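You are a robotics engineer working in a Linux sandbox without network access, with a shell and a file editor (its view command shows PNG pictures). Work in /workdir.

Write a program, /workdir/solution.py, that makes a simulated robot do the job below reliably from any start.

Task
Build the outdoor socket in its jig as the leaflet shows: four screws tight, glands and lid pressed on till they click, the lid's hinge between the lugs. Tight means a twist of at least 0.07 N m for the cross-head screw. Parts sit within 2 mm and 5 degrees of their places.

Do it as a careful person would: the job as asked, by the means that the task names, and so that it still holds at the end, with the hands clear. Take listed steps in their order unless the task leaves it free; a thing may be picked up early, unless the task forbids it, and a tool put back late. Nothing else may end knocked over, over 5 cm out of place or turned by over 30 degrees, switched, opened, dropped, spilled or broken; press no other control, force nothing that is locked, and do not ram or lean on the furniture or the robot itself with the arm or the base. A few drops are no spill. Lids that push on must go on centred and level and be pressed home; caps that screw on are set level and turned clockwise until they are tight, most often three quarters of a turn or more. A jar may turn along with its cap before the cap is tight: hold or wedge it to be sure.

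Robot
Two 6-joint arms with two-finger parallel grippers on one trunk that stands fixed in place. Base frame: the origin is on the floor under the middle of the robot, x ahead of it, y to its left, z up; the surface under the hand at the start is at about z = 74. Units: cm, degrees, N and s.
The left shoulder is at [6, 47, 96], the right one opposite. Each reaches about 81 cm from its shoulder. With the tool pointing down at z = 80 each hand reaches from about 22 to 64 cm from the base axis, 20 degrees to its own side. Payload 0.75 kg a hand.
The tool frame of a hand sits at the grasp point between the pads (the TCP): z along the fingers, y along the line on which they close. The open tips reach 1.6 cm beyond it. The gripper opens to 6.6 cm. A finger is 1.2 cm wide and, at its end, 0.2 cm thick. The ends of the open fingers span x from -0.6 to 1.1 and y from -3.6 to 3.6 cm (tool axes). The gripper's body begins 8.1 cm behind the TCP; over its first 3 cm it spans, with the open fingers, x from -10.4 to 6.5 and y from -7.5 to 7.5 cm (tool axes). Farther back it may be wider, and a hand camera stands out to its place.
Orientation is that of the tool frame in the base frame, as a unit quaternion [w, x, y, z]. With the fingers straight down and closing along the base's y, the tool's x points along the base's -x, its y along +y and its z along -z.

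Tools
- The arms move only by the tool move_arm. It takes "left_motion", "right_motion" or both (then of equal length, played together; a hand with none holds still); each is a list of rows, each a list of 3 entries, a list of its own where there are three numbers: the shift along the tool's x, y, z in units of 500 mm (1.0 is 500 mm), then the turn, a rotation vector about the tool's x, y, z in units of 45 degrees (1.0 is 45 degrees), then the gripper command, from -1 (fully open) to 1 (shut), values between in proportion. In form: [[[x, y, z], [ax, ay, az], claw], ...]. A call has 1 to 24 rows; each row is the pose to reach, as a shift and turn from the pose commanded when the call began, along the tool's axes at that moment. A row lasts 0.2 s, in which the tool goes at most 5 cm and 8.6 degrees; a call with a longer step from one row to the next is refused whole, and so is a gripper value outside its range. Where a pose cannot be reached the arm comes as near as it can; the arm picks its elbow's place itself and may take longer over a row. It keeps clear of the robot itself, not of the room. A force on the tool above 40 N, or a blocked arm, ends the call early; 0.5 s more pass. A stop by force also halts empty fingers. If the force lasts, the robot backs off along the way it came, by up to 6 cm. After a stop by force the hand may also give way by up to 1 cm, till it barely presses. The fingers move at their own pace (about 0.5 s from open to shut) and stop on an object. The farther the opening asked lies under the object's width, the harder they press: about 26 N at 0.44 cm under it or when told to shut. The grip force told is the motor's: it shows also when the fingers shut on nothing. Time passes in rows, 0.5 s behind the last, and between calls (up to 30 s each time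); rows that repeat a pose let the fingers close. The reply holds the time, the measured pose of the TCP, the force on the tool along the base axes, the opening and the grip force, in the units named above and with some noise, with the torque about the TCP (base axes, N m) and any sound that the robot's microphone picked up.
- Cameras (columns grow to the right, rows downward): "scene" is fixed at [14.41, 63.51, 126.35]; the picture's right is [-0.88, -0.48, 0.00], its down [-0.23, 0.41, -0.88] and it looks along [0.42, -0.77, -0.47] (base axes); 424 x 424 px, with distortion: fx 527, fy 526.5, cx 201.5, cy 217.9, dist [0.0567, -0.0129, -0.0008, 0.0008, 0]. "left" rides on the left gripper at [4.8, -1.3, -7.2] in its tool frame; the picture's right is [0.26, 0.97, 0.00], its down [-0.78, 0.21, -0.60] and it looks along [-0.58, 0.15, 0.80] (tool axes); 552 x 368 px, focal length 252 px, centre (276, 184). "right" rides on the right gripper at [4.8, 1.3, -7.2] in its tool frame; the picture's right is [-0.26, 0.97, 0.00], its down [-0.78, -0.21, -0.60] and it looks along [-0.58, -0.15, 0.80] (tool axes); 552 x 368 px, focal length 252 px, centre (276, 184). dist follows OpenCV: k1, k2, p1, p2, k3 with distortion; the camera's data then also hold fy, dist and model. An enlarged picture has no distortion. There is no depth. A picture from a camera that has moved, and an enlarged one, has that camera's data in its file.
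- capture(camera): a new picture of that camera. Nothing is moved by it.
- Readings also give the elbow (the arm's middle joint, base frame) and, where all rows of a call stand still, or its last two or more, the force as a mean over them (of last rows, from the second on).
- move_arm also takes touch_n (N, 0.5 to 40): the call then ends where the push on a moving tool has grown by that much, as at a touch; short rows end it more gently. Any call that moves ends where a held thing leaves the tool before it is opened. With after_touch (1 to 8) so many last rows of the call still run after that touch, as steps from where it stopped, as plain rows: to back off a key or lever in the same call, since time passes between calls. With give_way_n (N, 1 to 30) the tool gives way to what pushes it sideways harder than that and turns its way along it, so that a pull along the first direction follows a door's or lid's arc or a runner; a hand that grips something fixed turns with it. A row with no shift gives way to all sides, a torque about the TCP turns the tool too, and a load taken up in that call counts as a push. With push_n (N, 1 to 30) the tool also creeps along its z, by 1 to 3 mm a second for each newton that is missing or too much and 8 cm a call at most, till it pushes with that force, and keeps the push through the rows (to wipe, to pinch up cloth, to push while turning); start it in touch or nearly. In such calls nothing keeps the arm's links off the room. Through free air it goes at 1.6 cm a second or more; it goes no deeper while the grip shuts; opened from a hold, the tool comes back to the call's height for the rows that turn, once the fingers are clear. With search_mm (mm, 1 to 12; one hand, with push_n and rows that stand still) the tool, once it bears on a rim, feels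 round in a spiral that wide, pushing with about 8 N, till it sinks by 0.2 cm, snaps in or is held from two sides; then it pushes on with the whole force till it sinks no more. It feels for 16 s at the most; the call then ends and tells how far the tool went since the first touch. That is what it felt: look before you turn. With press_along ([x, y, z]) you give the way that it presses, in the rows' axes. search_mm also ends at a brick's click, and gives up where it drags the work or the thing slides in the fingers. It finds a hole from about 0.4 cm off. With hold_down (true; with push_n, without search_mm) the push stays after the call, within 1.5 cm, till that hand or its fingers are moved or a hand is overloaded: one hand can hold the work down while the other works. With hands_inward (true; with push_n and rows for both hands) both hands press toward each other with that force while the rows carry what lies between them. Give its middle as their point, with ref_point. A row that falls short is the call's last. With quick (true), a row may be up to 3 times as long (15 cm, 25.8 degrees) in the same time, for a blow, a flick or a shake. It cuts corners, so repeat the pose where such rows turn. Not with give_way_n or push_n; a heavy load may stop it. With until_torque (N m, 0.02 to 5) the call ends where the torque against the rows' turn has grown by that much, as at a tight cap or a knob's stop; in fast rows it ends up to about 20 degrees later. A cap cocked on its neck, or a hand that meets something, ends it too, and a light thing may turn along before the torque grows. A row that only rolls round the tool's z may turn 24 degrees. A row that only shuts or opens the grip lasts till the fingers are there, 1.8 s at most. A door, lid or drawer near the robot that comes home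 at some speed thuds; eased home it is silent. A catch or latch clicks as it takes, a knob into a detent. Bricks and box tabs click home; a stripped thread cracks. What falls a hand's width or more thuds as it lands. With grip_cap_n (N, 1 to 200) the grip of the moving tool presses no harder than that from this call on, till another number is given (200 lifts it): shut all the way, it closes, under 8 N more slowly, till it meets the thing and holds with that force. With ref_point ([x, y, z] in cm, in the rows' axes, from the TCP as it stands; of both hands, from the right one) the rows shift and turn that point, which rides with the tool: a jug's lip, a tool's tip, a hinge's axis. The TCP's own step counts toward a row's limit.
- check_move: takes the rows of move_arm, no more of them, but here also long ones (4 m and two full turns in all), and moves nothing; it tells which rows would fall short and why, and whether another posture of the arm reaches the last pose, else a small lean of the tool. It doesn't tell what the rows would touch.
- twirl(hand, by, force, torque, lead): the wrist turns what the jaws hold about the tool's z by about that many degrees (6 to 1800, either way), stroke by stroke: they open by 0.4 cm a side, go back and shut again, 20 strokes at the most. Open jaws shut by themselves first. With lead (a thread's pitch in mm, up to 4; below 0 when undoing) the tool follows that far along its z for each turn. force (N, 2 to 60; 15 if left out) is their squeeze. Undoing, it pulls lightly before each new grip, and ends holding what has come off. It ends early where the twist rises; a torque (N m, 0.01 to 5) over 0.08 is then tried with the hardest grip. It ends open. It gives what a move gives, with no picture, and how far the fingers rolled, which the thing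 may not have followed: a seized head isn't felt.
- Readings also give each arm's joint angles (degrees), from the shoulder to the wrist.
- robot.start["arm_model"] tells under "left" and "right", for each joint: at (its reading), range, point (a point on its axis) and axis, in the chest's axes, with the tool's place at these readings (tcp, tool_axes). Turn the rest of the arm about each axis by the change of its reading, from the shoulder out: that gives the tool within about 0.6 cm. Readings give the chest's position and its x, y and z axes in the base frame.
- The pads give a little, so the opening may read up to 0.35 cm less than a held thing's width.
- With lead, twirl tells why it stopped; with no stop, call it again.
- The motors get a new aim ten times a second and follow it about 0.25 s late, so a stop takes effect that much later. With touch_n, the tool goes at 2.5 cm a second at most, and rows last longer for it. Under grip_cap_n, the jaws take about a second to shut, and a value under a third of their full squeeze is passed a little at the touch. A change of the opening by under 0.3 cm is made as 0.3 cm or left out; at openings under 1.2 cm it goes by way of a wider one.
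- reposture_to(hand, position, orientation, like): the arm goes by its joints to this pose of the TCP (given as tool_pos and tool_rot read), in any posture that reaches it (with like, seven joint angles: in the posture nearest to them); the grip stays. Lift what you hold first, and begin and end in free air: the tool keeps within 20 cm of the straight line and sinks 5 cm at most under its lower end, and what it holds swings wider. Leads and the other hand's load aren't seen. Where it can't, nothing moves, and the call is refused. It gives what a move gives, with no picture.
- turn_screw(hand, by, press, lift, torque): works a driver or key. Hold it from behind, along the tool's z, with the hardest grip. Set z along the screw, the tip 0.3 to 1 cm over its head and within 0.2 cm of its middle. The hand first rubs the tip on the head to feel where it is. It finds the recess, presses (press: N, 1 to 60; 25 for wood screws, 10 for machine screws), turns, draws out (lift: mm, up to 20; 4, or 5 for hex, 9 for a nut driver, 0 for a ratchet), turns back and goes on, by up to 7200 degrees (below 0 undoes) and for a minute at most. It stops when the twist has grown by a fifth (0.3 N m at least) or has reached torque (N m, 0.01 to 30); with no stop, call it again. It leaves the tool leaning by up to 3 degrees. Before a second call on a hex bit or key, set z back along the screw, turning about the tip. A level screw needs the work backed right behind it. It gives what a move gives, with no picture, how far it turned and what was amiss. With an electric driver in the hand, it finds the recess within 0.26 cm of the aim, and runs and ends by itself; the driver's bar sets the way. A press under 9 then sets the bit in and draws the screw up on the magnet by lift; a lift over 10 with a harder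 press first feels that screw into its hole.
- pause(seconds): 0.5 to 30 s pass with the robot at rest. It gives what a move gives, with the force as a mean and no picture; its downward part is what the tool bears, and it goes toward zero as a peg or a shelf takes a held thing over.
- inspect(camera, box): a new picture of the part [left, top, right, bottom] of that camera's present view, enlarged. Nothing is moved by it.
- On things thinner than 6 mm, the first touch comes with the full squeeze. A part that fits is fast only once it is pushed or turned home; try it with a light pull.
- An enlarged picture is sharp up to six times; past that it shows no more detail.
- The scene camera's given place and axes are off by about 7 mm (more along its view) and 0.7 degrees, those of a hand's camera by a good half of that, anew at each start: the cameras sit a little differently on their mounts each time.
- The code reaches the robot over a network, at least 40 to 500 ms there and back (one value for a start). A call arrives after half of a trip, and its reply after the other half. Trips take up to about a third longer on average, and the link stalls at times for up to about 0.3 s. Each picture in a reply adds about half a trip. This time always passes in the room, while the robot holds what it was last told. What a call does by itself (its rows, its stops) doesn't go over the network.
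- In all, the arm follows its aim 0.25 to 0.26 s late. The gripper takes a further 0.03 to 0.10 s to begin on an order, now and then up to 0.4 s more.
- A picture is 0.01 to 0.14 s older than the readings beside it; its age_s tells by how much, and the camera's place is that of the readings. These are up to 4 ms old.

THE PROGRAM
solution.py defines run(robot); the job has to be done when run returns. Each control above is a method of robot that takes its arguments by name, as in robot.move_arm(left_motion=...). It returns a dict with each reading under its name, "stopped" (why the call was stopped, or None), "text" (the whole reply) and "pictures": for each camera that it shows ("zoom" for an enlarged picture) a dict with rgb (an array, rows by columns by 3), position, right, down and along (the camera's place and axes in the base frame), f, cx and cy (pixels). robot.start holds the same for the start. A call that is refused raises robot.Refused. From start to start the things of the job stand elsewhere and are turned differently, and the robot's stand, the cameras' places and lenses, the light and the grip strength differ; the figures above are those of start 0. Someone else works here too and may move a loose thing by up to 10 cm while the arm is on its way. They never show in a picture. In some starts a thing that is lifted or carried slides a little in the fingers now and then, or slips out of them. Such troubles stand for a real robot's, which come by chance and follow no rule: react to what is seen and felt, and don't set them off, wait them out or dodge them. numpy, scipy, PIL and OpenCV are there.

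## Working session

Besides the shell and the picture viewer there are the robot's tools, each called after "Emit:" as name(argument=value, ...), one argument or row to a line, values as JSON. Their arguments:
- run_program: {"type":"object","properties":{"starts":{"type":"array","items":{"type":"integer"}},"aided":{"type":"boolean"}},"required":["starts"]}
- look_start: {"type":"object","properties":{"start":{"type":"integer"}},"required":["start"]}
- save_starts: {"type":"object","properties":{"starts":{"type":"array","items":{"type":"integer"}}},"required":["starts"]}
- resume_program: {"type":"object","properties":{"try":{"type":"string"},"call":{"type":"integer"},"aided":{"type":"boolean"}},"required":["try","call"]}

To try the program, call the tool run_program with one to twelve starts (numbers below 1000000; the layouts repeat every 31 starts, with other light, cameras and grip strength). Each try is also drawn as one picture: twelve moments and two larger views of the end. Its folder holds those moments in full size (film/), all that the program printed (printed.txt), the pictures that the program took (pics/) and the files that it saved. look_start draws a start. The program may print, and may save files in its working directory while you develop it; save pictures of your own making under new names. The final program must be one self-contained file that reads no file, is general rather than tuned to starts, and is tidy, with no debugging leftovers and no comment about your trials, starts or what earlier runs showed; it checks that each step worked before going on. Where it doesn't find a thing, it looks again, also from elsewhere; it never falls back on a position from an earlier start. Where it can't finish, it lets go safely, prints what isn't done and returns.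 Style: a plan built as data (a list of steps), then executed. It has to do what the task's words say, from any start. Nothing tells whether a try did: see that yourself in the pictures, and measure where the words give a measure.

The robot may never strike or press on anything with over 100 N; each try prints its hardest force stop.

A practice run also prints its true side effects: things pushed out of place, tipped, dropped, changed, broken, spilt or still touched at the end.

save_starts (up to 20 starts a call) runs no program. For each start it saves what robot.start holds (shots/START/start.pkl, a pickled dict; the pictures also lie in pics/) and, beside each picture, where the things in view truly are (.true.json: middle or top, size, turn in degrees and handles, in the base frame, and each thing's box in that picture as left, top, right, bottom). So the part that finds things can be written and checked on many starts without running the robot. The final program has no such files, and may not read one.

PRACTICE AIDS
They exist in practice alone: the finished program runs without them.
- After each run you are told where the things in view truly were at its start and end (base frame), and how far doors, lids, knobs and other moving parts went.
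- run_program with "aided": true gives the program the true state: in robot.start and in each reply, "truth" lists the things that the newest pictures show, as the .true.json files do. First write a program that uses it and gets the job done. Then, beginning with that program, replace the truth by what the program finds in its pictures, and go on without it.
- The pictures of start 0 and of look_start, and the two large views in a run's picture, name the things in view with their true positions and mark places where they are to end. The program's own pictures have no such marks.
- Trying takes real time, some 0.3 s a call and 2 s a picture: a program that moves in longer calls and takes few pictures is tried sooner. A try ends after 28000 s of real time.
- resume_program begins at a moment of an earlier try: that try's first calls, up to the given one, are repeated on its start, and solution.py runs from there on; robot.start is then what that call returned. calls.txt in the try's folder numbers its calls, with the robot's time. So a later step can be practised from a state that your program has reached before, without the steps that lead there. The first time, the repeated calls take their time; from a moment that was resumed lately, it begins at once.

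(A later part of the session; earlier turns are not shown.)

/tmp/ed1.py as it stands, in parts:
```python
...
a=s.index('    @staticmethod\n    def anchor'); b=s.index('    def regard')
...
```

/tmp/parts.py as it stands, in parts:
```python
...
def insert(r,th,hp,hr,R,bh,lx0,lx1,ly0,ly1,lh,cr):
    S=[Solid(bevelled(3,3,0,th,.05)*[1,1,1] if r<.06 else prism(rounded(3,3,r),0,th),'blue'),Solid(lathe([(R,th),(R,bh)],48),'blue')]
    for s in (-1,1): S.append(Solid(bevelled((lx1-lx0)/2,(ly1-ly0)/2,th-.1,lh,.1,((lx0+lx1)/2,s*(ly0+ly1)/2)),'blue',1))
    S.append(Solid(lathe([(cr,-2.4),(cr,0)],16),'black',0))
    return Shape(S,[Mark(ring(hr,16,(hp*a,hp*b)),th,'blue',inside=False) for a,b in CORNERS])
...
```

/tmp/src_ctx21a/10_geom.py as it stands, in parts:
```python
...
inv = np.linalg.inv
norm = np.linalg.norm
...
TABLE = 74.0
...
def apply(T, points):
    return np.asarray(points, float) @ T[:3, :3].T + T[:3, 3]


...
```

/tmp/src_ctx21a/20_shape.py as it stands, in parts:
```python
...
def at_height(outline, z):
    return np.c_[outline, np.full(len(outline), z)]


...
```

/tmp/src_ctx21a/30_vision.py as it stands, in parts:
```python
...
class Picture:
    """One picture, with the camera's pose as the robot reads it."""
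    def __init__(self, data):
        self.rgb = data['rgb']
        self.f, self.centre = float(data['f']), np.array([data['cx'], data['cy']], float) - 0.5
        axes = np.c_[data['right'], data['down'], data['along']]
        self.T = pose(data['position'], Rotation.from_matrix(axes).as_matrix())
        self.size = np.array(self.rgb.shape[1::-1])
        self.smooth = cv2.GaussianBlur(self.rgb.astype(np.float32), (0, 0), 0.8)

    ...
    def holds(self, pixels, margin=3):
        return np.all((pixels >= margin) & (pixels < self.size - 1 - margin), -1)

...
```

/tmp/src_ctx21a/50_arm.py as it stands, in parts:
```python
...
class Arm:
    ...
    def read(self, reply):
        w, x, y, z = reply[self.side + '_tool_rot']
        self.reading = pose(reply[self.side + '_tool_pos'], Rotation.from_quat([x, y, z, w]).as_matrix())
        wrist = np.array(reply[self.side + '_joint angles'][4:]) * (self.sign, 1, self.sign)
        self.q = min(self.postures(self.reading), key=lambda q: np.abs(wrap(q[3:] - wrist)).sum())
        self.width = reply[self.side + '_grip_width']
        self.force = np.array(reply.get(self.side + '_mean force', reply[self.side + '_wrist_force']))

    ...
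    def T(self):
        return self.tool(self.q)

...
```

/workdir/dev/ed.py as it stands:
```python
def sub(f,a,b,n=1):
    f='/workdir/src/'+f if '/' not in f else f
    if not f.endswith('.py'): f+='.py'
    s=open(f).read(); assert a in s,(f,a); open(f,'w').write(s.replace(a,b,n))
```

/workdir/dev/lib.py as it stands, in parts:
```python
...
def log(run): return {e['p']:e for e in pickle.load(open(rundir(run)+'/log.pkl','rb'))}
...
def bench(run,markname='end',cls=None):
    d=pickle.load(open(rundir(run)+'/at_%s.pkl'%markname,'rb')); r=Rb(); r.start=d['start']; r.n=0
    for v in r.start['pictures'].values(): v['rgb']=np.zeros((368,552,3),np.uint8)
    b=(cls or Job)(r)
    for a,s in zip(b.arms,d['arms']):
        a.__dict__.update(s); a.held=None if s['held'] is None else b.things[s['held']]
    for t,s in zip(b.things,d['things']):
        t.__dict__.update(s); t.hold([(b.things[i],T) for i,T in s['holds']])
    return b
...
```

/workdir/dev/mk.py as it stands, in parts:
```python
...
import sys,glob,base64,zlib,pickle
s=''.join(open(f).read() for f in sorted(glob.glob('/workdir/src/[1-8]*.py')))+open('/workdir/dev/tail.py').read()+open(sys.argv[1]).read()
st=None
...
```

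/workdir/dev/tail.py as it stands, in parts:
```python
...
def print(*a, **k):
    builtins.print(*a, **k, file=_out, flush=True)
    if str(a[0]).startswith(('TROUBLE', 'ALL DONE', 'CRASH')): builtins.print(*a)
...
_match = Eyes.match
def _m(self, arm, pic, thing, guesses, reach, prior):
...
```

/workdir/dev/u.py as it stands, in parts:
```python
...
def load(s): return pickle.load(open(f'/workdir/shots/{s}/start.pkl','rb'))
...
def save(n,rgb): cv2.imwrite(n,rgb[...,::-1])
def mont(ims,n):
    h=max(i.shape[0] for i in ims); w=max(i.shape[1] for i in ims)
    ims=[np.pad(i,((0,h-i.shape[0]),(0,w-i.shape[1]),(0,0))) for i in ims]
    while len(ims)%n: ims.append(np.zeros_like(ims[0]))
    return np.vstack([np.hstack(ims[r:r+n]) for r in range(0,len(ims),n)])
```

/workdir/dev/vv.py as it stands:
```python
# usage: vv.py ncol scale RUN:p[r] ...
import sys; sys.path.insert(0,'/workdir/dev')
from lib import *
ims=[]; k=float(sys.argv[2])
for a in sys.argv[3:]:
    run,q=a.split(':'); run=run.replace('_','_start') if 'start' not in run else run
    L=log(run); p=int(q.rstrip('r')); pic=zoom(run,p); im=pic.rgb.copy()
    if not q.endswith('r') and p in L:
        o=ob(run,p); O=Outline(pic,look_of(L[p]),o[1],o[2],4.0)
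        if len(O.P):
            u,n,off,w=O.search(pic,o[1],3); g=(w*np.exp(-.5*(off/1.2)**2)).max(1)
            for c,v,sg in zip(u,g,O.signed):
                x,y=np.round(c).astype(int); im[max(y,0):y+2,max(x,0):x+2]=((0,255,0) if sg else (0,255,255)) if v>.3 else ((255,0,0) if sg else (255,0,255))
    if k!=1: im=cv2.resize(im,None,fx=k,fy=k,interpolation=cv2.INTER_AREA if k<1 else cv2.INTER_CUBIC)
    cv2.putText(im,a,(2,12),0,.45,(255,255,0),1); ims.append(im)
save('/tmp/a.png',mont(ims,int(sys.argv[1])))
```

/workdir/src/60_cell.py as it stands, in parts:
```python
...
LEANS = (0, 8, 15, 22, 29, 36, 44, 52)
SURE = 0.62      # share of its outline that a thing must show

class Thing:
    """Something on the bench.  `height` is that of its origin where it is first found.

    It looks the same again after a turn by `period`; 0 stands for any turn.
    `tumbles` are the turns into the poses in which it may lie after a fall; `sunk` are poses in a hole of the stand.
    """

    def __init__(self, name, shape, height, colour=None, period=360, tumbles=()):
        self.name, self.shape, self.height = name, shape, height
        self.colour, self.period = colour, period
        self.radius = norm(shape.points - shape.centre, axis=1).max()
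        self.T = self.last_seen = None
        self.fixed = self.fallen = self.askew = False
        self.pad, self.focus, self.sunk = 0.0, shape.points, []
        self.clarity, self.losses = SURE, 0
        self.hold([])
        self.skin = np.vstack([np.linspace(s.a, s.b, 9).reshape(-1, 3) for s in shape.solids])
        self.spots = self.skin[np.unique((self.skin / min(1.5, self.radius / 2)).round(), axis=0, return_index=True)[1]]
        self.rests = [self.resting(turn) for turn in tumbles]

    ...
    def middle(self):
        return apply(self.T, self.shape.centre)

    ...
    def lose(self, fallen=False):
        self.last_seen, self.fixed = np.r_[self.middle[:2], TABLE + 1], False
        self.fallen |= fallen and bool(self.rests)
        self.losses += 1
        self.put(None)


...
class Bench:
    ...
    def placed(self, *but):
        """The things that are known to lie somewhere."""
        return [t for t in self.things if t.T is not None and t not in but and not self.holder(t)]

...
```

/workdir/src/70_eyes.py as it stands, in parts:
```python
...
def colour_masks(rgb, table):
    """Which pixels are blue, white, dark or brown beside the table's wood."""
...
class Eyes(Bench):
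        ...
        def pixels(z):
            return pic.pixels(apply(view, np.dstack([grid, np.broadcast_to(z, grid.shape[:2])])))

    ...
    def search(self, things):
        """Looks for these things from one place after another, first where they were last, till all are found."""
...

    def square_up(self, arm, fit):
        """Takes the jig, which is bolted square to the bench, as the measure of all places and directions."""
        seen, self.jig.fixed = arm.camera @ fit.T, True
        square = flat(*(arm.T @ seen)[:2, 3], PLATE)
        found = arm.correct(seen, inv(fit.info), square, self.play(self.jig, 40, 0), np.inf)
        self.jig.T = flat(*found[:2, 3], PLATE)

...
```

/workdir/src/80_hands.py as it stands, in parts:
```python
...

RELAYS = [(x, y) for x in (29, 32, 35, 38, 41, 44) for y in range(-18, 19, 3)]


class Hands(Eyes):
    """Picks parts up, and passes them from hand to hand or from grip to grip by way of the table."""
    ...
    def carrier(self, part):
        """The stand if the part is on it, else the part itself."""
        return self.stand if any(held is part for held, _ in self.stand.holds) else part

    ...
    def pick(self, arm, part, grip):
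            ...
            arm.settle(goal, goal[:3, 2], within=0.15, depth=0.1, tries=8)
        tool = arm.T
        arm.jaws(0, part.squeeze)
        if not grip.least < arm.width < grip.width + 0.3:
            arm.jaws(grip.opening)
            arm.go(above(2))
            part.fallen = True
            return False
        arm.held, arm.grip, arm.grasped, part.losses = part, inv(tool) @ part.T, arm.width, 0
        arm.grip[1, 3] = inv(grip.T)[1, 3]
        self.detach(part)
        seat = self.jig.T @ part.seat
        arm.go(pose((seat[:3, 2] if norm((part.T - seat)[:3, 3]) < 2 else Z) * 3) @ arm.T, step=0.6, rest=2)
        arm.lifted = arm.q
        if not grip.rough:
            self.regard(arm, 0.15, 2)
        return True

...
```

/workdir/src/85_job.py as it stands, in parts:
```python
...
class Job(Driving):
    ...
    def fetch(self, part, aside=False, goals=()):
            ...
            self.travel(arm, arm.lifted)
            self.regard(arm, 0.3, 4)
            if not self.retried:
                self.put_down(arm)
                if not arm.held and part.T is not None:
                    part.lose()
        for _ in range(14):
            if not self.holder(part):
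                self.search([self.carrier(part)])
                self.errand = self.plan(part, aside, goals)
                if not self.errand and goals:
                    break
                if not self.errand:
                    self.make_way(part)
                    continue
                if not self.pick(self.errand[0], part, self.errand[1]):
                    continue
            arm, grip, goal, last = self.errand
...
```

```bash
cd /workdir; export OMP_NUM_THREADS=1 OPENBLAS_NUM_THREADS=1; grep -n -A8 "def _m(" dev/tail.py | cut -c1-220; awk "/^STEP 8 /,/^STEP 9 /" runs/076_start266/dev.txt | grep -v "chi \|feel\|settle\|jaws\|line up\|MARK\|doubt\|wriggle" | cut -c1-170 | head -90
```

```text
31:def _m(self, arm, pic, thing, guesses, reach, prior):
32-    fit = _match(self, arm, pic, thing, guesses, reach, prior)
33-    if pic.f > arm.lens.f * 1.001 or len(guesses) < 4:
34-        W = arm.T @ arm.camera @ fit.T; g = min(guesses, key=lambda g: norm(rotvec(inv(g) @ W)))
35-        print('  [%d p%d] %s sees %s %.2f n%d reach %.1f d' % (self.robot.n, self.robot.pics, arm.side[0], thing.name, fit.score, fit.count, reach), (W - g)[:3, 3], rotvec(W @ inv(g)).round(1))
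36-        names = {id(t.shape): t.name for t in self.things}
37-        LOG.append(dict(n=self.robot.n, p=self.robot.pics, side=arm.side, name=thing.name, holds=[(h.name, T) for h, T in thing.holds], T=fit.T, score=fit.score, guesses=guesses, reach=reach, prior=prior,
38-                        others=[(names.get(id(s), round(arm.width, 2)), T) for s, T in self.around(arm, thing, guesses[0])],
39-                        cam=arm.T @ arm.camera, camera=arm.camera, q=arm.q, truth=self.robot.truth, errors=arm.errors.copy(), P=arm.covariance, info=fit.info, count=fit.count, evidence=fit.evidence))
STEP 8 set the insert on the gasket
[479] plan ('insert', (False,), 'right', 15, array([-0.  ,  0.  ,  0.75]), 'F', array([49.87, -4.17]), 0, array([ 0.24,  0.09, -0.97]), True)
  [484 p127] r sees insert 0.02 n586 reach 1.3 d [-1.3   1.5   0.17] [ 0.1  0.  -2.8]
[484] pick (False, 5.8, None)
  [488 p128] r sees jig 0.63 n1339 reach 0.4 d [ 0.05 -0.06 -0.09] [-0.  0.  0.]
  [493 p130] r sees jig 0.72 n970 reach 0.4 d [-0.03 -0.07 -0.02] [ 0.2 -0.1 -0.1]
  [495 p132] r sees insert 0.25 n709 reach 1.0 d [-0.16  0.06  0.8 ] [-0.5  0.1  2.2]
  [498 p133] r sees jig 0.69 n958 reach 0.5 d [ 0.09  0.04 -0.06] [ 0.  -0.3  0.2]
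  [500 p135] r sees insert 0.35 n722 reach 1.0 d [-1.1  -0.28  3.01] [1.8 1.  0.8]
  [503 p136] r sees jig 0.59 n1008 reach 0.6 d [0.08 0.06 0.05] [ 0.1 -0.  -0.2]
  [509 p139] l sees insert 0.46 n692 reach 1.0 d [-0.35  0.58  1.58] [ 3.4  1.5 -1. ]
  [515 p141] r sees jig 0.70 n1533 reach 0.5 d [ 0.03 -0.02 -0.02] [ 0.1 -0.2  0. ]
  [521 p143] l sees jig 0.72 n1509 reach 0.6 d [-0.12 -0.04 -0.  ] [ 0.4 -0.1 -0.2]
  [525 p145] r sees jig 0.69 n1114 reach 0.6 d [ 0.09 -0.1  -0.11] [-0.3 -0.2  0.1]
  [534 p148] l sees jig 0.74 n1291 reach 0.6 d [ 0.02  0.23 -0.12] [ 0.6 -0.  -0. ]
  [536 p150] l sees insert 0.44 n725 reach 1.0 d [-0.05  0.14  0.38] [-3.2  2.6 -1.3]
  [541 p151] r sees jig 0.78 n1229 reach 0.5 d [-0.    0.03 -0.  ] [ 0.1 -0.2 -0.1]
  [543 p153] r sees insert 0.39 n747 reach 1.0 d [-0.02  0.    0.08] [-0.4  0.7 -0.7]
  [546 p154] r sees jig 0.56 n1532 reach 0.6 d [ 0.11  0.06 -0.16] [-0.2 -0.3  0.2]
TROUBLE in 8 set the insert on the gasket : could not find the insert
  [553 p157] r sees jig 0.55 n1108 reach 0.4 d [ 0.01 -0.01  0.08] [-0.1  0.2 -0. ]
  [555 p159] r sees insert 0.22 n514 reach 2.3 d [-1.36  0.85  0.24] [3.5 3.3 5.2]
  [555 p159] r sees insert 0.49 n218 reach 2.3 d [ 0.06  0.99 -3.08] [ -96.7 -105.8   -0.5]
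  [555 p159] r sees insert 0.48 n269 reach 2.3 d [ 1.03 -1.38 -1.48] [ 0.5 -4.5 -2.1]
  [555 p159] r sees insert 0.45 n142 reach 2.3 d [ 1.86 -0.96  4.27] [ 0.3 -2.1 -4.5]
  [555 p159] r sees insert 0.25 n260 reach 2.3 d [ 0.05  0.57 -1.14] [2.8 3.3 4.6]
  [555 p159] r sees insert 0.25 n395 reach 2.3 d [-1.52  2.36 -1.99] [3.  3.8 5.5]
  [559 p161] r sees insert 0.32 n547 reach 2.3 d [-1.69  0.16  0.19] [0.5 1.1 5.8]
  [559 p161] r sees insert 0.47 n259 reach 2.3 d [ 0.6  -1.74 -2.36] [-72.8  42.3   0.4]
  [559 p161] r sees insert 0.48 n292 reach 2.3 d [ 0.05 -1.63 -1.74] [2.8 4.9 5.2]
  [559 p161] r sees insert 0.48 n293 reach 2.3 d [-0.36 -1.79 -1.84] [ 35.2 -72.1  -3.8]
  [559 p161] r sees insert 0.47 n293 reach 2.3 d [ 0.26 -1.3  -1.76] [-70.2  46.6   3.5]
  [559 p161] r sees insert 0.27 n429 reach 2.3 d [-1.5   0.59 -1.26] [0.5 1.5 5.9]
  [563 p163] r sees insert 0.28 n528 reach 2.3 d [-0.46 -0.17 -0.51] [-2.4  0.5 -5.3]
  [563 p163] r sees insert 0.35 n428 reach 2.3 d [-1.74  0.04  1.09] [ 0.1 -2.7  3.9]
  [563 p163] r sees insert 0.30 n392 reach 2.3 d [ 0.39  0.11 -1.73] [-3.6 -4.1 -5.5]
  [563 p163] r sees insert 0.31 n218 reach 2.3 d [-0.29 -0.71  0.44] [-0.9 -3.3 -2.5]
  [563 p163] r sees insert 0.29 n489 reach 2.3 d [0.04 0.38 0.52] [ 4.3 -3.4  1.5]
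  [563 p163] r sees insert 0.23 n443 reach 2.3 d [-0.35 -0.2   1.3 ] [-2.4  0.7  0.5]
  [566 p164] r sees jig 0.64 n1344 reach 0.4 d [ 0.05 -0.04 -0.03] [-0.1 -0.  -0.1]
  [568 p166] r sees insert 0.46 n440 reach 2.3 d [-0.73  1.41  0.08] [-1.2  0.2  4.1]
  [568 p166] r sees insert 0.35 n345 reach 2.3 d [ 0.65 -0.78  0.09] [2.9 0.7 4.8]
  [568 p166] r sees insert 0.35 n380 reach 2.3 d [-0.66  1.65  0.36] [ 2.  -0.1 -0.5]
  [568 p166] r sees insert 0.39 n329 reach 2.3 d [ 0.39 -1.02  0.65] [ 3.8 -1.1 -1.2]
  [568 p166] r sees insert 0.36 n338 reach 2.3 d [ 0.4  -1.14  0.83] [ 1.3  0.7 -0.9]
  [568 p166] r sees insert 0.22 n397 reach 2.3 d [-0.77  1.75  1.37] [ 0.5 -0.6 -1.5]
  [571 p167] r sees jig 0.70 n948 reach 0.5 d [-0.01 -0.   -0.06] [-0.1 -0.2  0.1]
  [573 p169] r sees insert 0.29 n545 reach 2.3 d [-1.02  0.56  2.36] [ 2.   0.  -2.6]
  [573 p169] r sees insert 0.35 n337 reach 2.3 d [ 0.2   0.76 -1.6 ] [ 4.1 -3.6  5.8]
  [573 p169] r sees insert 0.36 n304 reach 2.3 d [ 1.33 -0.92 -1.41] [-0.9  0.7  3.7]
  [573 p169] r sees insert 0.40 n311 reach 2.3 d [ 0.62 -1.52  0.1 ] [-3.7  1.9 -2.5]
  [573 p169] r sees insert 0.36 n322 reach 2.3 d [ 0.95 -1.26 -0.51] [ 0.7 -1.4 -2.4]
  [573 p169] r sees insert 0.21 n506 reach 2.3 d [ 0.54  1.17 -1.68] [-0.8 -0.3  3. ]
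  [576 p170] r sees jig 0.59 n1022 reach 0.6 d [0.1  0.   0.03] [-0.   0.  -0.3]
  [581 p173] l sees insert 0.42 n478 reach 2.3 d [-0.99  0.37  1.1 ] [-2.2  4.8 -4.8]
  [581 p173] l sees insert 0.39 n257 reach 2.3 d [-0.62 -0.74  0.91] [0.2 0.8 5.3]
  [581 p173] l sees insert 0.52 n199 reach 2.3 d [-0.49 -1.75 -0.11] [ 63.6 -57.5  -3.1]
  [581 p173] l sees insert 0.51 n187 reach 2.3 d [-0.1  -1.34 -0.24] [-1.5 -4.3 -1.5]
  [581 p173] l sees insert 0.42 n490 reach 2.3 d [-0.52  0.28  0.98] [-132.1  -49.     0.2]
  [581 p173] l sees insert 0.35 n383 reach 2.3 d [-0.82  0.15  2.73] [-2.5  4.4 -4.6]
  [587 p175] r sees jig 0.71 n1521 reach 0.5 d [0.02 0.01 0.01] [ 0.1 -0.2  0. ]
  [593 p177] l sees jig 0.75 n1481 reach 0.5 d [-0.09  0.03  0.04] [ 0.3 -0.  -0.1]
  [597 p179] r sees jig 0.68 n1105 reach 0.6 d [ 0.03 -0.04 -0.11] [-0.2 -0.1  0.1]
  [599 p181] r sees insert 0.35 n235 reach 2.3 d [ 3.64  2.31 -4.12] [ 3.3 -3.8  0.6]
  [599 p181] r sees insert 0.33 n253 reach 2.3 d [ 3.08  1.63 -2.66] [ 1.8 -3.9  5.4]
  [599 p181] r sees insert 0.36 n223 reach 2.3 d [-1.54  0.46  0.6 ] [ 1.5 -0.7  6. ]
  [599 p181] r sees insert 0.34 n98 reach 2.3 d [ 1.99  0.56 -0.79] [ 3.8 -5.1  0.3]
  [599 p181] r sees insert 0.36 n236 reach 2.3 d [ 2.95  1.72 -2.43] [ 2.2 -4.1 -0.5]
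  [599 p181] r sees insert 0.23 n273 reach 2.3 d [2.96 1.65 0.02] [ 1.6 -4.6  5.3]
  [607 p183] l sees jig 0.74 n1293 reach 0.5 d [-0.    0.19 -0.1 ] [0.4 0.  0.1]
  [609 p185] l sees insert 0.39 n528 reach 2.3 d [-0.53  0.32 -0.29] [-0.5  2.6 -1.9]
  [609 p185] l sees insert 0.40 n281 reach 2.3 d [-0.16 -0.9  -0.06] [-2.1 -0.9  5.1]
  [609 p185] l sees insert 0.41 n538 reach 2.3 d [ 0.32 -1.57 -1.74] [ 23.4 -88.4   1.8]
  [609 p185] l sees insert 0.43 n229 reach 2.3 d [-0.3  -0.99 -0.14] [-1.7 -0.7 -0.9]
  [609 p185] l sees insert 0.39 n527 reach 2.3 d [ 0.73 -1.61 -1.55] [ 3.3 -5.1  2. ]
  [609 p185] l sees insert 0.34 n452 reach 2.3 d [-0.34  0.26  1.34] [-2.6  2.9  3.4]
  [614 p186] r sees jig 0.79 n1232 reach 0.5 d [-0.01 -0.02  0.  ] [ 0.1 -0.1 -0. ]
  [616 p188] r sees insert 0.39 n416 reach 2.3 d [ 0.32  0.77 -3.33] [2.8 2.8 1.1]
  [616 p188] r sees insert 0.33 n295 reach 2.3 d [-0.03 -0.33 -1.54] [ 2.6 -0.5  5.6]
  [616 p188] r sees insert 0.37 n370 reach 2.3 d [ 1.05 -1.51 -2.1 ] [ 1.1 -0.6  1.6]
  [616 p188] r sees insert 0.34 n336 reach 2.3 d [ 1.   -1.63 -2.39] [-1.7  0.2 -5. ]
  [616 p188] r sees insert 0.42 n325 reach 2.3 d [ 0.19 -1.95 -0.74] [ 2.8 -1.  -4.6]
  [616 p188] r sees insert 0.42 n468 reach 2.3 d [ 2.06  1.32 -6.64] [3.3 4.7 2.2]
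  [619 p189] r sees jig 0.57 n1524 reach 0.6 d [ 0.11  0.05 -0.14] [-0.2 -0.3  0.1]
TROUBLE in 8 set the insert on the gasket : could not find the insert
  [626 p192] r sees jig 0.55 n1111 reach 0.4 d [-0.01 -0.06  0.08] [-0.2  0.2 -0.1]
  [628 p194] r sees insert 0.21 n549 reach 2.3 d [-1.21  0.85  0.31] [ 2.8  4.  -0.9]
  [628 p194] r sees insert 0.30 n266 reach 2.3 d [ 1.28 -0.71 -0.6 ] [-1.4 -0.7 -2.3]
  [628 p194] r sees insert 0.47 n249 reach 2.3 d [ 1.01 -0.74 -2.6 ] [ 0.9 -1.9 -1.7]
  [628 p194] r sees insert 0.42 n176 reach 2.3 d [ 0.1   0.48 -1.02] [-0.8 -2.4  5.1]
```

```bash
cd /workdir; export OMP_NUM_THREADS=1 OPENBLAS_NUM_THREADS=1; python3 - <<'E'
import sys; sys.path.insert(0,'dev')
from ed import sub
sub('/workdir/dev/tail.py','''def _m(self, arm, pic, thing, guesses, reach, prior):
    fit = _match(self, arm, pic, thing, guesses, reach, prior)''','''def _m(self, arm, pic, thing, guesses, reach, prior, look=None):
    fit = _match(self, arm, pic, thing, guesses, reach, prior, look)''')
E
awk "/^STEP 8 /,/^STEP 9 /" runs/076_start266/dev.txt | grep -v "chi \|feel\|settle\|jaws\|line up\|MARK\|doubt\|wriggle\|sees jig" | awk '!(/sees insert/ && $6<0.55)' | cut -c1-170 | head -30; python3 dev/vv.py 4 0.68 076_266:127 076_266:132 076_266:139 076_266:150 076_266:159 076_266:161 076_266:166 076_266:173; python3 - <<'E'
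import sys; sys.path.insert(0,'dev')
from lib import *
L=log('076_start266')
for p in (127,132,150,161,173):
    print(p,[ (t.get('name'),t.get('middle'),t.get('turn')) for t in L[p]['truth'] if 'insert' in t.get('name','')])
E
```

```text
STEP 8 set the insert on the gasket
[479] plan ('insert', (False,), 'right', 15, array([-0.  ,  0.  ,  0.75]), 'F', array([49.87, -4.17]), 0, array([ 0.24,  0.09, -0.97]), True)
[484] pick (False, 5.8, None)
TROUBLE in 8 set the insert on the gasket : could not find the insert
TROUBLE in 8 set the insert on the gasket : could not find the insert
  [628 p194] r sees insert 0.89 n407 reach 2.3 d [ 0.3   0.31 -1.32] [-11.1 -15.3  -7.4]
  [628 p194] r sees insert 0.89 n407 reach 2.3 d [-0.05 -0.09 -1.54] [ 35.2 -57.9   2. ]
  [628 p194] r sees insert 0.90 n407 reach 2.3 d [ 0.31  0.11 -1.69] [ 0.9 -4.9  7.4]
[628] plan ('insert', (False,), 'right', 8, array([0.  , 0.  , 0.75]), 'F', array([29.03, -8.9 ]), -105, array([-0.01,  0.14, -0.99]), False)
  [632 p195] r sees insert 0.94 n655 reach 1.3 d [-0.03 -0.16 -0.08] [-0.3 -0.1 -0.1]
  [634 p196] r sees insert 0.94 n884 reach 0.4 d [-0.01  0.01  0.02] [0.2 0.1 0.1]
  [640 p197] r sees insert 0.92 n781 reach 0.3 d [-0.01  0.    0.03] [-0.1 -0.1 -0.2]
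[640] pick (True, 4.45, array([-0.1 , -0.03,  0.04, -0.12, -0.2 , -0.04]))
  [643 p198] r sees insert 0.93 n775 reach 0.2 d [-0.  0.  0.] [-0.1 -0.   0. ]
  [654 p199] r sees insert 0.95 n767 reach 1.0 d [-0.03 -0.   -0.06] [-0.4  0.   0.2]
[654] plan ('insert', (False,), 'right', 22, array([-0.  , -0.  ,  0.75]), 'F', array([49.87, -4.17]), 0, array([ 0.37,  0.07, -0.93]), True)
  [659 p200] r sees insert 0.94 n672 reach 1.2 d [-0.   -0.04 -0.05] [ 0.2 -0.1  0.1]
  [661 p201] r sees insert 0.93 n840 reach 0.3 d [-0.01 -0.01  0.01] [-0.  0. -0.]
  [666] STOPPED stopped in row 7 (right hand): the held thing left the tool; the commanded pose is now the measured one
TROUBLE in 8 set the insert on the gasket : the insert slipped out of the fingers
  [672 p204] r sees insert 0.96 n499 reach 2.3 d [-0.26  0.08 -0.04] [-0.3  0.   0.7]
  [672 p204] r sees insert 0.60 n534 reach 2.3 d [-0.13  0.16  1.78] [-0.9  0.6 -5.3]
[672] plan ('insert', (False,), 'right', 22, array([ 0.  , -0.  ,  0.75]), 'F', array([49.87, -4.17]), 0, array([ 0.35,  0.13, -0.93]), True)
  [676 p205] r sees insert 0.94 n665 reach 1.2 d [ 0.04 -0.05 -0.01] [ 0.3 -0.1 -0.2]
  [678 p206] r sees insert 0.92 n796 reach 0.3 d [-0.01 -0.01  0.02] [-0.1  0.  -0.1]
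  [684 p207] r sees insert 0.91 n671 reach 0.3 d [0.02 0.01 0.03] [-0.1 -0.2 -0. ]
[684] pick (True, 4.45, array([ 0.06,  0.04, -0.04,  0.31,  0.13, -0.23]))
  [688 p208] r sees insert 0.90 n668 reach 0.2 d [ 0.   -0.    0.01] [-0.   0.1 -0. ]
  [691 p210] r sees insert 0.90 n670 reach 0.2 d [0.   0.   0.01] [ 0.1 -0.   0. ]
  [693 p212] r sees insert 0.89 n671 reach 0.2 d [0.   0.   0.01] [ 0.2 -0.  -0. ]
127 [('large socket insert', None, None)]
132 [('large socket insert', None, None)]
150 [('large socket insert', None, None)]
161 [('large socket insert', None, None)]
173 [('large socket insert', None, None)]
```

View /tmp/a.png

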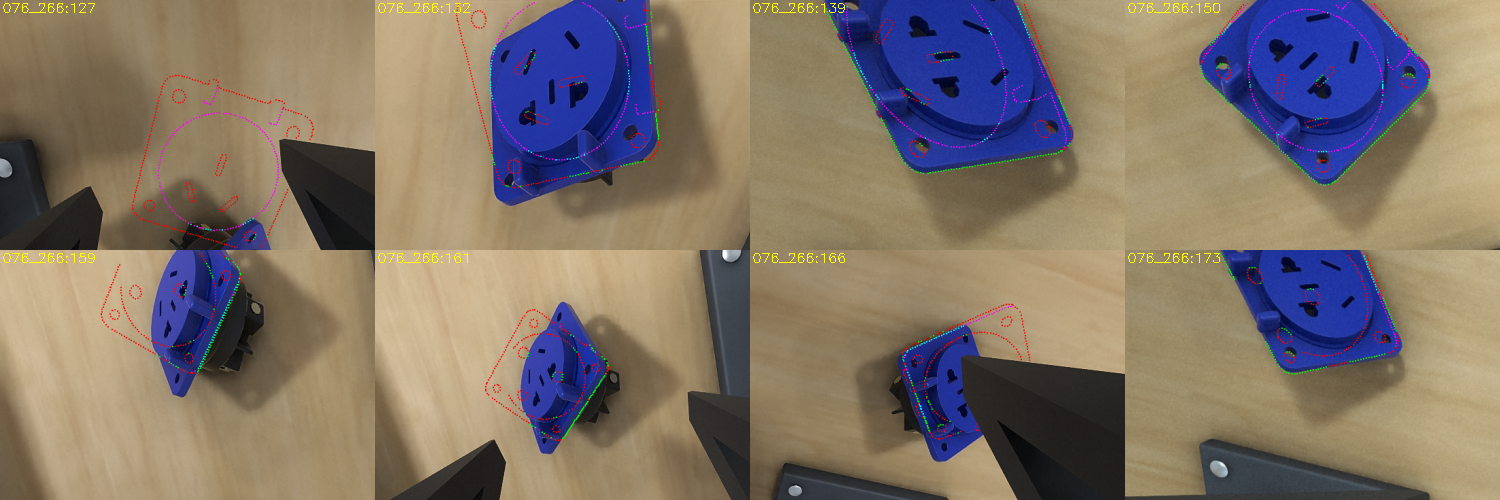

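```bash
cd /workdir; export OMP_NUM_THREADS=1 OPENBLAS_NUM_THREADS=1; python3 - <<'E'
import sys; sys.path.insert(0,'dev')
from lib import *
L=log('076_start266'); last=None
for p in sorted(L):
    for t in L[p]['truth']:
        if 'insert' in t['name']:
            s={k:v for k,v in t.items() if k not in('name','box','boxes','handles')}
            s=str(s)[:260]
            if s!=last: print(p,L[p]['n'],s)
            last=s
E
grep -n "^STEP\|plan (\|rake" runs/076_start266/dev.txt | cut -c1-170 | head -30
```

```text
5 15 {'centre': [36.5, -11.1, 76.2], 'size': [6.0, 6.2, 4.4], 'yaw': 169.0, 'tilt': 0, 'foot_top_z': [74.0, 78.4]}
36 108 {'centre': [31.5, -2.6, 76.2], 'size': [6.0, 6.2, 4.4], 'yaw': 172.0, 'tilt': 0, 'foot_top_z': [74.0, 78.4]}
83 285 {'centre': [31.5, -2.4, 76.4], 'size': [6.0, 6.2, 4.4], 'yaw': 172.0, 'tilt': 7, 'foot_top_z': [73.7, 79.1]}
84 292 {'centre': [33.1, -4.0, 76.8], 'size': [6.0, 6.2, 4.4], 'yaw': -157.0, 'tilt': 51, 'foot_top_z': [72.2, 81.5]}
91 326 {'centre': [33.2, -4.1, 76.8], 'size': [6.0, 6.2, 4.4], 'yaw': -154.0, 'tilt': 51, 'foot_top_z': [72.2, 81.5]}
92 338 {'centre': [35.7, -4.3, 76.8], 'size': [6.0, 6.2, 4.4], 'yaw': -140.0, 'tilt': 51, 'foot_top_z': [72.2, 81.5]}
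197 640 {'centre': [35.6, -4.4, 79.7], 'size': [6.0, 6.2, 4.4], 'yaw': -140.0, 'tilt': 51, 'foot_top_z': [75.0, 84.3]}
198 643 {'centre': [29.5, -9.8, 79.4], 'size': [6.0, 6.2, 4.4], 'yaw': 165.0, 'tilt': 0, 'foot_top_z': [77.2, 81.6]}
199 654 {'centre': [29.5, -9.9, 76.2], 'size': [6.0, 6.2, 4.4], 'yaw': 166.0, 'tilt': 0, 'foot_top_z': [74.0, 78.4]}
202 670 {'centre': [29.8, -9.2, 76.2], 'size': [6.0, 6.2, 4.4], 'yaw': 163.0, 'tilt': 0, 'foot_top_z': [74.0, 78.4]}
207 684 {'centre': [29.8, -9.2, 79.2], 'size': [6.0, 6.2, 4.4], 'yaw': 162.0, 'tilt': 0, 'foot_top_z': [77.0, 81.4]}
208 688 {'centre': [50.3, -5.1, 84.4], 'size': [6.0, 6.2, 4.4], 'yaw': -90.0, 'tilt': 1, 'foot_top_z': [82.1, 86.6]}
210 691 {'centre': [50.3, -5.0, 83.3], 'size': [6.0, 6.2, 4.4], 'yaw': -90.0, 'tilt': 0, 'foot_top_z': [81.1, 85.5]}
212 693 {'centre': [50.3, -5.0, 83.3], 'size': [6.0, 6.2, 4.4], 'yaw': -90.0, 'tilt': 0, 'foot_top_z': [81.0, 85.5]}
214 699 {'centre': [50.4, -5.0, 82.0], 'size': [6.0, 6.2, 4.4], 'yaw': -90.0, 'tilt': 0, 'foot_top_z': [79.8, 84.2]}
216 705 {'centre': [50.5, -4.9, 82.0], 'size': [6.0, 6.2, 4.4], 'yaw': -90.0, 'tilt': 0, 'foot_top_z': [79.8, 84.2]}
218 721 {'centre': [50.5, -5.0, 79.9], 'size': [6.0, 6.2, 4.4], 'yaw': -90.0, 'tilt': 0, 'foot_top_z': [77.7, 82.1]}
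234 765 {'centre': [50.5, -5.1, 79.9], 'size': [6.0, 6.2, 4.4], 'yaw': -90.0, 'tilt': 0, 'foot_top_z': [77.7, 82.2]}
235 769 {'centre': [50.5, -5.0, 79.9], 'size': [6.0, 6.2, 4.4], 'yaw': -90.0, 'tilt': 0, 'foot_top_z': [77.7, 82.1]}
2:STEP 0 see how the cameras sit
8:STEP 1 find the jig and see how the arms read
19:STEP 2 find the parts and the driver
42:STEP 3 set the box into the jig
43:[51] plan ('box', (False,), 'right', 22, array([0.8, 0. , 3.9]), 'F', array([49.87, -4.17]), 0, array([ 0.37, -0.  , -0.93]), True)
96:STEP 4 lay the terminal strip into its pocket
97:[103] plan ('terminal strip', (False,), 'right', 12, array([ 0.  , -0.  ,  1.17]), 'n', array([49.87, -4.17]), 0, array([ 0.21,  0.  , -0.98]), True)
166:STEP 5 press in the right gland
199:[219] plan ('right gland', (False,), 'right', 59, array([0.  , 0.13, 0.84]), 'F', array([49.87, -7.17]), -150, array([ 0.3 ,  0.8 , -0.52]), True)
246:STEP 6 press in the left gland
247:[262] plan ('left gland', (False,), 'right', 30, array([0.02, 0.13, 0.6 ]), 'n', array([29., -0.]), 8, array([ 0.  ,  0.5 , -0.87]), False)
279:[298] plan ('left gland', (False,), 'left', 37, array([-0.4 , -0.  ,  0.75]), 'n', array([29.  , -2.81]), 90, array([-0.01, -0.6 , -0.8 ]), False)
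308:[338] plan ('left gland', (False,), 'right', 51, array([-0.13,  0.  ,  0.6 ]), 'n', array([29.,  6.]), -90, array([ 0.  ,  0.78, -0.63]), False)
333:[371] plan ('left gland', (False,), 'left', 60, array([ 0.  , -0.13,  0.6 ]), 'F', array([49.87, -1.17]), -180, array([ 0.  , -0.87, -0.5 ]), True)
376:STEP 7 lay the gasket on the box
377:[414] plan ('gasket', (False,), 'left', 0, array([ 0.  , -2.8 , -0.15]), 'F', array([29.,  3.]), -15, array([ 0.,  0., -1.]), False)
395:[438] plan ('gasket', (False,), 'right', 8, array([ 0.  , -2.8 , -0.15]), 'F', array([49.87, -4.17]), -90, array([ 0.  ,  0.14, -0.99]), True)
444:STEP 8 set the insert on the gasket
445:[479] plan ('insert', (False,), 'right', 15, array([-0.  ,  0.  ,  0.75]), 'F', array([49.87, -4.17]), 0, array([ 0.24,  0.09, -0.97]), True)
566:[628] plan ('insert', (False,), 'right', 8, array([0.  , 0.  , 0.75]), 'F', array([29.03, -8.9 ]), -105, array([-0.01,  0.14, -0.99]), False)
586:[654] plan ('insert', (False,), 'right', 22, array([-0.  , -0.  ,  0.75]), 'F', array([49.87, -4.17]), 0, array([ 0.37,  0.07, -0.93]), True)
606:[672] plan ('insert', (False,), 'right', 22, array([ 0.  , -0.  ,  0.75]), 'F', array([49.87, -4.17]), 0, array([ 0.35,  0.13, -0.93]), True)
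662:STEP 9 stand screw 1 in its hole
663:[722] plan ('screw 1', (False,), 'right', 29, array([ 0. ,  0. , -0.4]), 'n', array([52.16, -1.88]), -98, array([ 0.48,  0.06, -0.87]), True)
672:[733] plan ('screw 1', (False,), 'right', 22, array([ 0. , -0. , -0.4]), 'n', array([52.16, -1.88]), -75, array([ 0.32,  0.19, -0.93]), True)
```

```bash
cd /workdir; export OMP_NUM_THREADS=1 OPENBLAS_NUM_THREADS=1; cat > dev/moves.py <<'E'
import sys,re; sys.path.insert(0,'/workdir/dev')
from lib import *
names=('large socket box','terminal strip','large gasket','large socket insert','large socket lid','screw stand','gasket rest','tool block')
key={'large socket box':'box','terminal strip':'terminal strip','large gasket':'gasket','large socket insert':'insert','large socket lid':'lid'}
tot=0
for r in sys.argv[1:]:
  for f in sorted(glob.glob('/workdir/runs/0%s_start*/dev.txt'%r)):
    run=f.split('/')[-2]; txt=open(f).read(); tot+=1
    try: L=log(run)
    except Exception: continue
    steps=[(int(m[2]),int(m[1])) for m in re.finditer(r'STEP (\d+) .*\n(?:.*\n)*?\s*\[(\d+)',txt)]
    stepat=lambda n:max([s for c,s in steps if c<=n]+[0])
    for nm in names:
        m=re.search(r"\[(\d+)\] plan \('%s'"%key.get(nm,'zzz'),txt); planned=int(m[1]) if m else 1e9
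        picked=1e9
        if m:
            m2=re.search(r"\[(\d+)\] pick",txt[m.start():]); picked=int(m2[1]) if m2 else 1e9
        last=None
        for p in sorted(L):
            n=L[p]['n']
            if n>picked: break
            for t in L[p]['truth']:
                if t['name']==nm:
                    c=np.array(t['centre'])
                    if last is not None and norm((c-last[0])[:2])>1.5 and abs(c[2]-last[0][2])<1:
                        print(run[4:],nm,'moved %.1f'%norm(c-last[0]),'between',last[1],n,'steps',stepat(last[1]),stepat(n),'planned',planned,'' if n>=planned else 'UNNOTICED', 'tilt',t['tilt'])
                    last=c,n
print(tot,'runs')
E
python3 dev/moves.py 68 69 70 71 72 73 75 76
```

```text
start188 large socket insert moved 9.8 between 430 438 steps 8 8 planned 430  tilt 0
start192 large socket insert moved 9.2 between 464 472 steps 8 8 planned 464  tilt 0
start195 large socket lid moved 3.6 between 807 813 steps 18 18 planned 908 UNNOTICED tilt 0
start195 large socket lid moved 3.0 between 865 871 steps 18 18 planned 908 UNNOTICED tilt 0
start213 terminal strip moved 2.7 between 111 117 steps 4 4 planned 214 UNNOTICED tilt 0
start213 terminal strip moved 2.3 between 121 127 steps 4 4 planned 214 UNNOTICED tilt 0
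start213 terminal strip moved 2.2 between 133 139 steps 4 4 planned 214 UNNOTICED tilt 0
start213 terminal strip moved 3.4 between 143 149 steps 4 4 planned 214 UNNOTICED tilt 0
start213 terminal strip moved 3.6 between 155 161 steps 4 4 planned 214 UNNOTICED tilt 0
start213 terminal strip moved 3.7 between 175 181 steps 4 4 planned 214 UNNOTICED tilt 0
start213 large socket insert moved 8.2 between 423 430 steps 7 7 planned 477 UNNOTICED tilt 0
start220 large socket insert moved 3.2 between 357 363 steps 8 8 planned 417 UNNOTICED tilt 0
start220 large socket insert moved 3.5 between 367 373 steps 8 8 planned 417 UNNOTICED tilt 0
start220 large socket insert moved 3.3 between 377 383 steps 8 8 planned 417 UNNOTICED tilt 0
start206 terminal strip moved 7.6 between 504 508 steps 4 4 planned 504  tilt 0
start167 terminal strip moved 7.4 between 115 123 steps 4 4 planned 115  tilt 0
start190 large socket insert moved 6.6 between 384 392 steps 8 8 planned 384  tilt 0
start234 large socket insert moved 6.5 between 396 403 steps 8 8 planned 396  tilt 0
start261 large socket insert moved 9.7 between 416 435 steps 6 7 planned 495 UNNOTICED tilt 0
start266 large socket insert moved 9.9 between 103 108 steps 4 4 planned 479 UNNOTICED tilt 0
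start266 large socket insert moved 2.3 between 285 292 steps 6 6 planned 479 UNNOTICED tilt 51
start266 large socket insert moved 2.5 between 326 338 steps 6 6 planned 479 UNNOTICED tilt 51
start268 large socket insert moved 1.6 between 326 344 steps 6 7 planned 410 UNNOTICED tilt 0
68 runs
```

```bash
cd /workdir; export OMP_NUM_THREADS=1 OPENBLAS_NUM_THREADS=1; ls shots | head -3; ls shots | wc -l; python3 - <<'E'
import sys,pickle; sys.path.insert(0,'dev')
from lib import *
ims=[]
for s in (1,3,9,18):
    d=pickle.load(open('shots/%d/start.pkl'%s,'rb')); p=d['pictures']['scene']; im=p['rgb'].copy()
    for x in range(25,70,10):
        for y in range(-30,41,10):
            v=np.array([x,y,74.])-p['position']; z=v@p['along']; u=(int(p['cx']+p['f']*(v@p['right'])/z),int(p['cy']+p['f']*(v@p['down'])/z))
            cv2.circle(im,u,2,(255,0,0),-1)
            if x in(25,65) or y==0: cv2.putText(im,'%d,%d'%(x,y),u,0,.3,(255,255,0),1)
    ims.append(im)
save('/tmp/a.png',mont(ims,4))
E
sed -n 1,60p src/30_vision.py
```

```text
0
1
10
31

# ---------------------------------------------------------------- vision

class Picture:
    """One picture, with the camera's pose as the robot reads it."""

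    def __init__(self, data):
        self.rgb = data['rgb']
        self.f, self.centre = float(data['f']), np.array([data['cx'], data['cy']], float) - 0.5
        axes = np.c_[data['right'], data['down'], data['along']]
        self.T = pose(data['position'], Rotation.from_matrix(axes).as_matrix())
        self.size = np.array(self.rgb.shape[1::-1])
        self.smooth = cv2.GaussianBlur(self.rgb.astype(np.float32), (0, 0), 0.8)

    def pixels(self, points):
        """Pixels of points that are given in the camera's frame."""
        return points[..., :2] / np.maximum(points[..., 2:], 0.1) * self.f + self.centre

    def rays(self, pixels):
        d = (np.asarray(pixels, float) - self.centre) / self.f
        return np.concatenate([d, np.ones_like(d[..., :1])], -1)

    def holds(self, pixels, margin=3):
        return np.all((pixels >= margin) & (pixels < self.size - 1 - margin), -1)

    def off_bench(self, pixels):
        """Which pixels show the room behind the bench, or its wood at so flat an angle that it glares."""
        d = unit(self.rays(pixels)) @ self.T[:3, :3].T
        far = self.T[0, 3] + d[:, 0] * (self.T[2, 3] - TABLE) / np.maximum(-d[:, 2], 0.01)
        return (d[:, 2] > -0.25) | (far > BACK)

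    def colours(self, pixels):
        pixels = pixels.astype(np.float32)
        return cv2.remap(self.smooth, pixels[..., 0], pixels[..., 1], cv2.INTER_LINEAR,
                         borderMode=cv2.BORDER_REPLICATE)


def cast(scene, rays):
    """Depth, material and number of the shape that each ray of the camera meets."""
    depth = np.full(len(rays), np.inf)
    material = np.full(len(rays), MATERIAL['wood'])
    owner = np.full(len(rays), -1)
    for i, (shape, T) in enumerate(scene):
        back = inv(T)
        d, m = shape.cast(back[:3, 3], rays @ back[:3, :3].T)
        near = d < depth
        depth[near], material[near], owner[near] = d[near], m[near], i
    return depth, material, owner


def along_edges(pic, T, a, b, spacing):
    """Evenly spaced points on the segments a-b, and the segment that each lies on."""
    length = norm(pic.pixels(apply(T, a)) - pic.pixels(apply(T, b)), axis=1)
    length = np.minimum(length, 1500) * (np.minimum(apply(T, a)[:, 2], apply(T, b)[:, 2]) > 1)
    ends = np.cumsum(length)
    s = np.arange(spacing / 2, ends[-1] if len(ends) else 0, spacing)
    i = np.searchsorted(ends, s)
    return b[i] + (a[i] - b[i]) * ((ends[i] - s) / length[i])[:, None], i
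```

View /tmp/a.png

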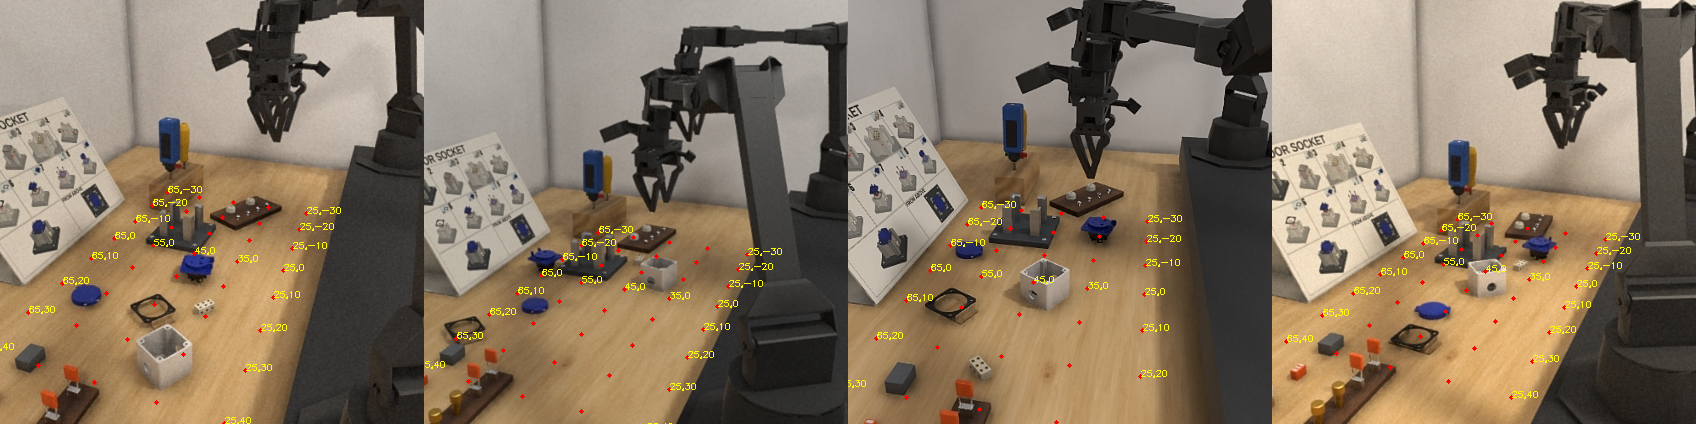

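```bash
cd /workdir; export OMP_NUM_THREADS=1 OPENBLAS_NUM_THREADS=1; python3 - <<'E'
import sys; sys.path.insert(0,'dev')
from ed import sub
sub('70_eyes','''    def square_up(self''','''    def review(self, parts):
        """Looks over the bench with the fixed camera.  Gives those of the loose parts that have left their places."""
        pic, moved = Picture(self.robot.capture(camera='scene')['pictures']['scene']), []
        view = inv(pic.T)
        u = pic.pixels(apply(view, at_height(RELAYS, TABLE)))
        masks = colour_masks(pic.smooth, tuple(u[pic.holds(u)].astype(int).T[::-1]))
        bare = ~(masks['blue'] | masks['white'] | masks['dark'])
        for part in parts:
            outline = cv2.convexHull(pic.pixels(apply(view @ part.T, part.shape.points)).astype(np.int32))
            window = cv2.fillConvexPoly(np.zeros(bare.shape, np.uint8), outline, 1)
            shown = masks[part.colour] & (cv2.dilate(window, np.ones((21, 21))) > 0)
            print('  review', part.name, window.sum(), shown.sum(), None if part.patch is None else (part.patch.sum(), bare[part.patch].mean().round(2)))  # DEV
            if part.patch is not None and bare[part.patch].mean() > 0.35:
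                part.lose()
                moved.append(part)
            elif shown.sum() > 0.25 * window.sum():
                part.patch = shown
        return moved

    def square_up(self''')
sub('60_cell','''        self.T = self.last_seen = None
''','''        self.T = self.last_seen = self.patch = None
''')
sub('60_cell','''        self.last_seen, self.fixed = np.r_[self.middle[:2], TABLE + 1], False
''','''        self.last_seen, self.fixed, self.patch = np.r_[self.middle[:2], TABLE + 1], False, None
''')
sub('60_cell','''    `tumbles` are the turns into the poses in which it may lie after a fall; `sunk` are poses in a hole of the stand.
''','''    `tumbles` are the turns into the poses in which it may lie after a fall; `sunk` are poses in a hole of the stand.
    `patch` is where the fixed camera last saw it.
''')
sub('80_hands','''RELAYS = [(x, y) for x in (29, 32, 35, 38, 41, 44) for y in range(-18, 19, 3)]


''','')
sub('60_cell','''SURE = 0.62 ''','''RELAYS = [(x, y) for x in (29, 32, 35, 38, 41, 44) for y in range(-18, 19, 3)]     # places that both hands reach
SURE = 0.62 ''')
sub('80_hands','''        arm.held, arm.grip, arm.grasped, part.losses = part, inv(tool) @ part.T, arm.width, 0
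''','''        arm.held, arm.grip, arm.grasped, part.losses, part.patch = part, inv(tool) @ part.T, arm.width, 0, None
''')
sub('85_job','''                self.search([self.carrier(part)])
''','''                loose = [t for t in self.placed(part) if t in (self.box, self.strip, self.insert, self.lid)]
                self.search([self.carrier(part), *self.review([t for t in loose if not t.fixed])])
''')
E
head -8 src/80_hands.py; grep -n "capture\|inspect\|def __getattr__" dev/tail.py | head; sed -n 1,30p dev/tail.py | cut -c1-200; cat dev/part.py | head -20
```

```text
# ---------------------------------------------------------------- picking up and setting down

class Hands(Eyes):
    """Picks parts up, and passes them from hand to hand or from grip to grip by way of the table."""

    def risk(self, arm, part, grip, T, obstacles, seated=False):
        """How awkward it is to hold a part at T, coming from above or along the seat's axis; inf if the arm cannot."""
14:    def __getattr__(s, k):
20:            if k == 'inspect': s.pics += 1

# ================================================================ DEV
import pickle, base64, zlib
np.set_printoptions(suppress=True, linewidth=200, precision=2)
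import builtins
_out = open('dev.txt', 'w')
def print(*a, **k):
    builtins.print(*a, **k, file=_out, flush=True)
    if str(a[0]).startswith(('TROUBLE', 'ALL DONE', 'CRASH')): builtins.print(*a)
class Counted:
    def __init__(s, robot, n=0):
        s._r, s.n, s.pics, s.truth, s.clock = robot, n, 0, None, 0
        s.start = robot.start
    def __getattr__(s, k):
        f = getattr(s._r, k)
        if k == 'Refused': return f
        def g(**a):
            s.n += 1
            r = f(**a)
            if k == 'inspect': s.pics += 1
            s.truth = r.get('truth', s.truth); s.clock = r.get('clock', s.clock)
            if k == 'check_move' and 'short' in r['text']: print('  [%d] CHECK' % s.n, r['text'][:400])
            if 'out of reach' in r['text']: print('  [%d] SHORT' % s.n, [l for l in r['text'].split('\n') if 'out of reach' in l])
            if r.get('stopped'): print('  [%d] STOPPED' % s.n, r['stopped'])
            for l in r['text'].split('\n'):
                if any(w in l.lower() for w in ('sound', 'snap', 'click', 'thud', 'crack', 'heard', 'microphone')): print('  [%d] ' % s.n, l[:200])
            return r
        return g
LOG = []
_match = Eyes.match
def experiment(b):
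    import time
    for k,(task,step,*args) in enumerate(make_plan(b)[:UPTO+1]):
        if k<(b.extra or 0): continue
        b.extra=k; mark(b,'s%d'%k); print('STEP',k,task); t0=time.process_time()
        for attempt in range(3):
            try: step(*args); break
            except (Trouble,b.robot.Refused) as e: print('TROUBLE in',k,task,':',e)
        else: return
        print('CPU %.0f'%(time.process_time()-t0))
    b.extra=UPTO+1; mark(b,'s%d'%b.extra); print('ALL DONE')
```

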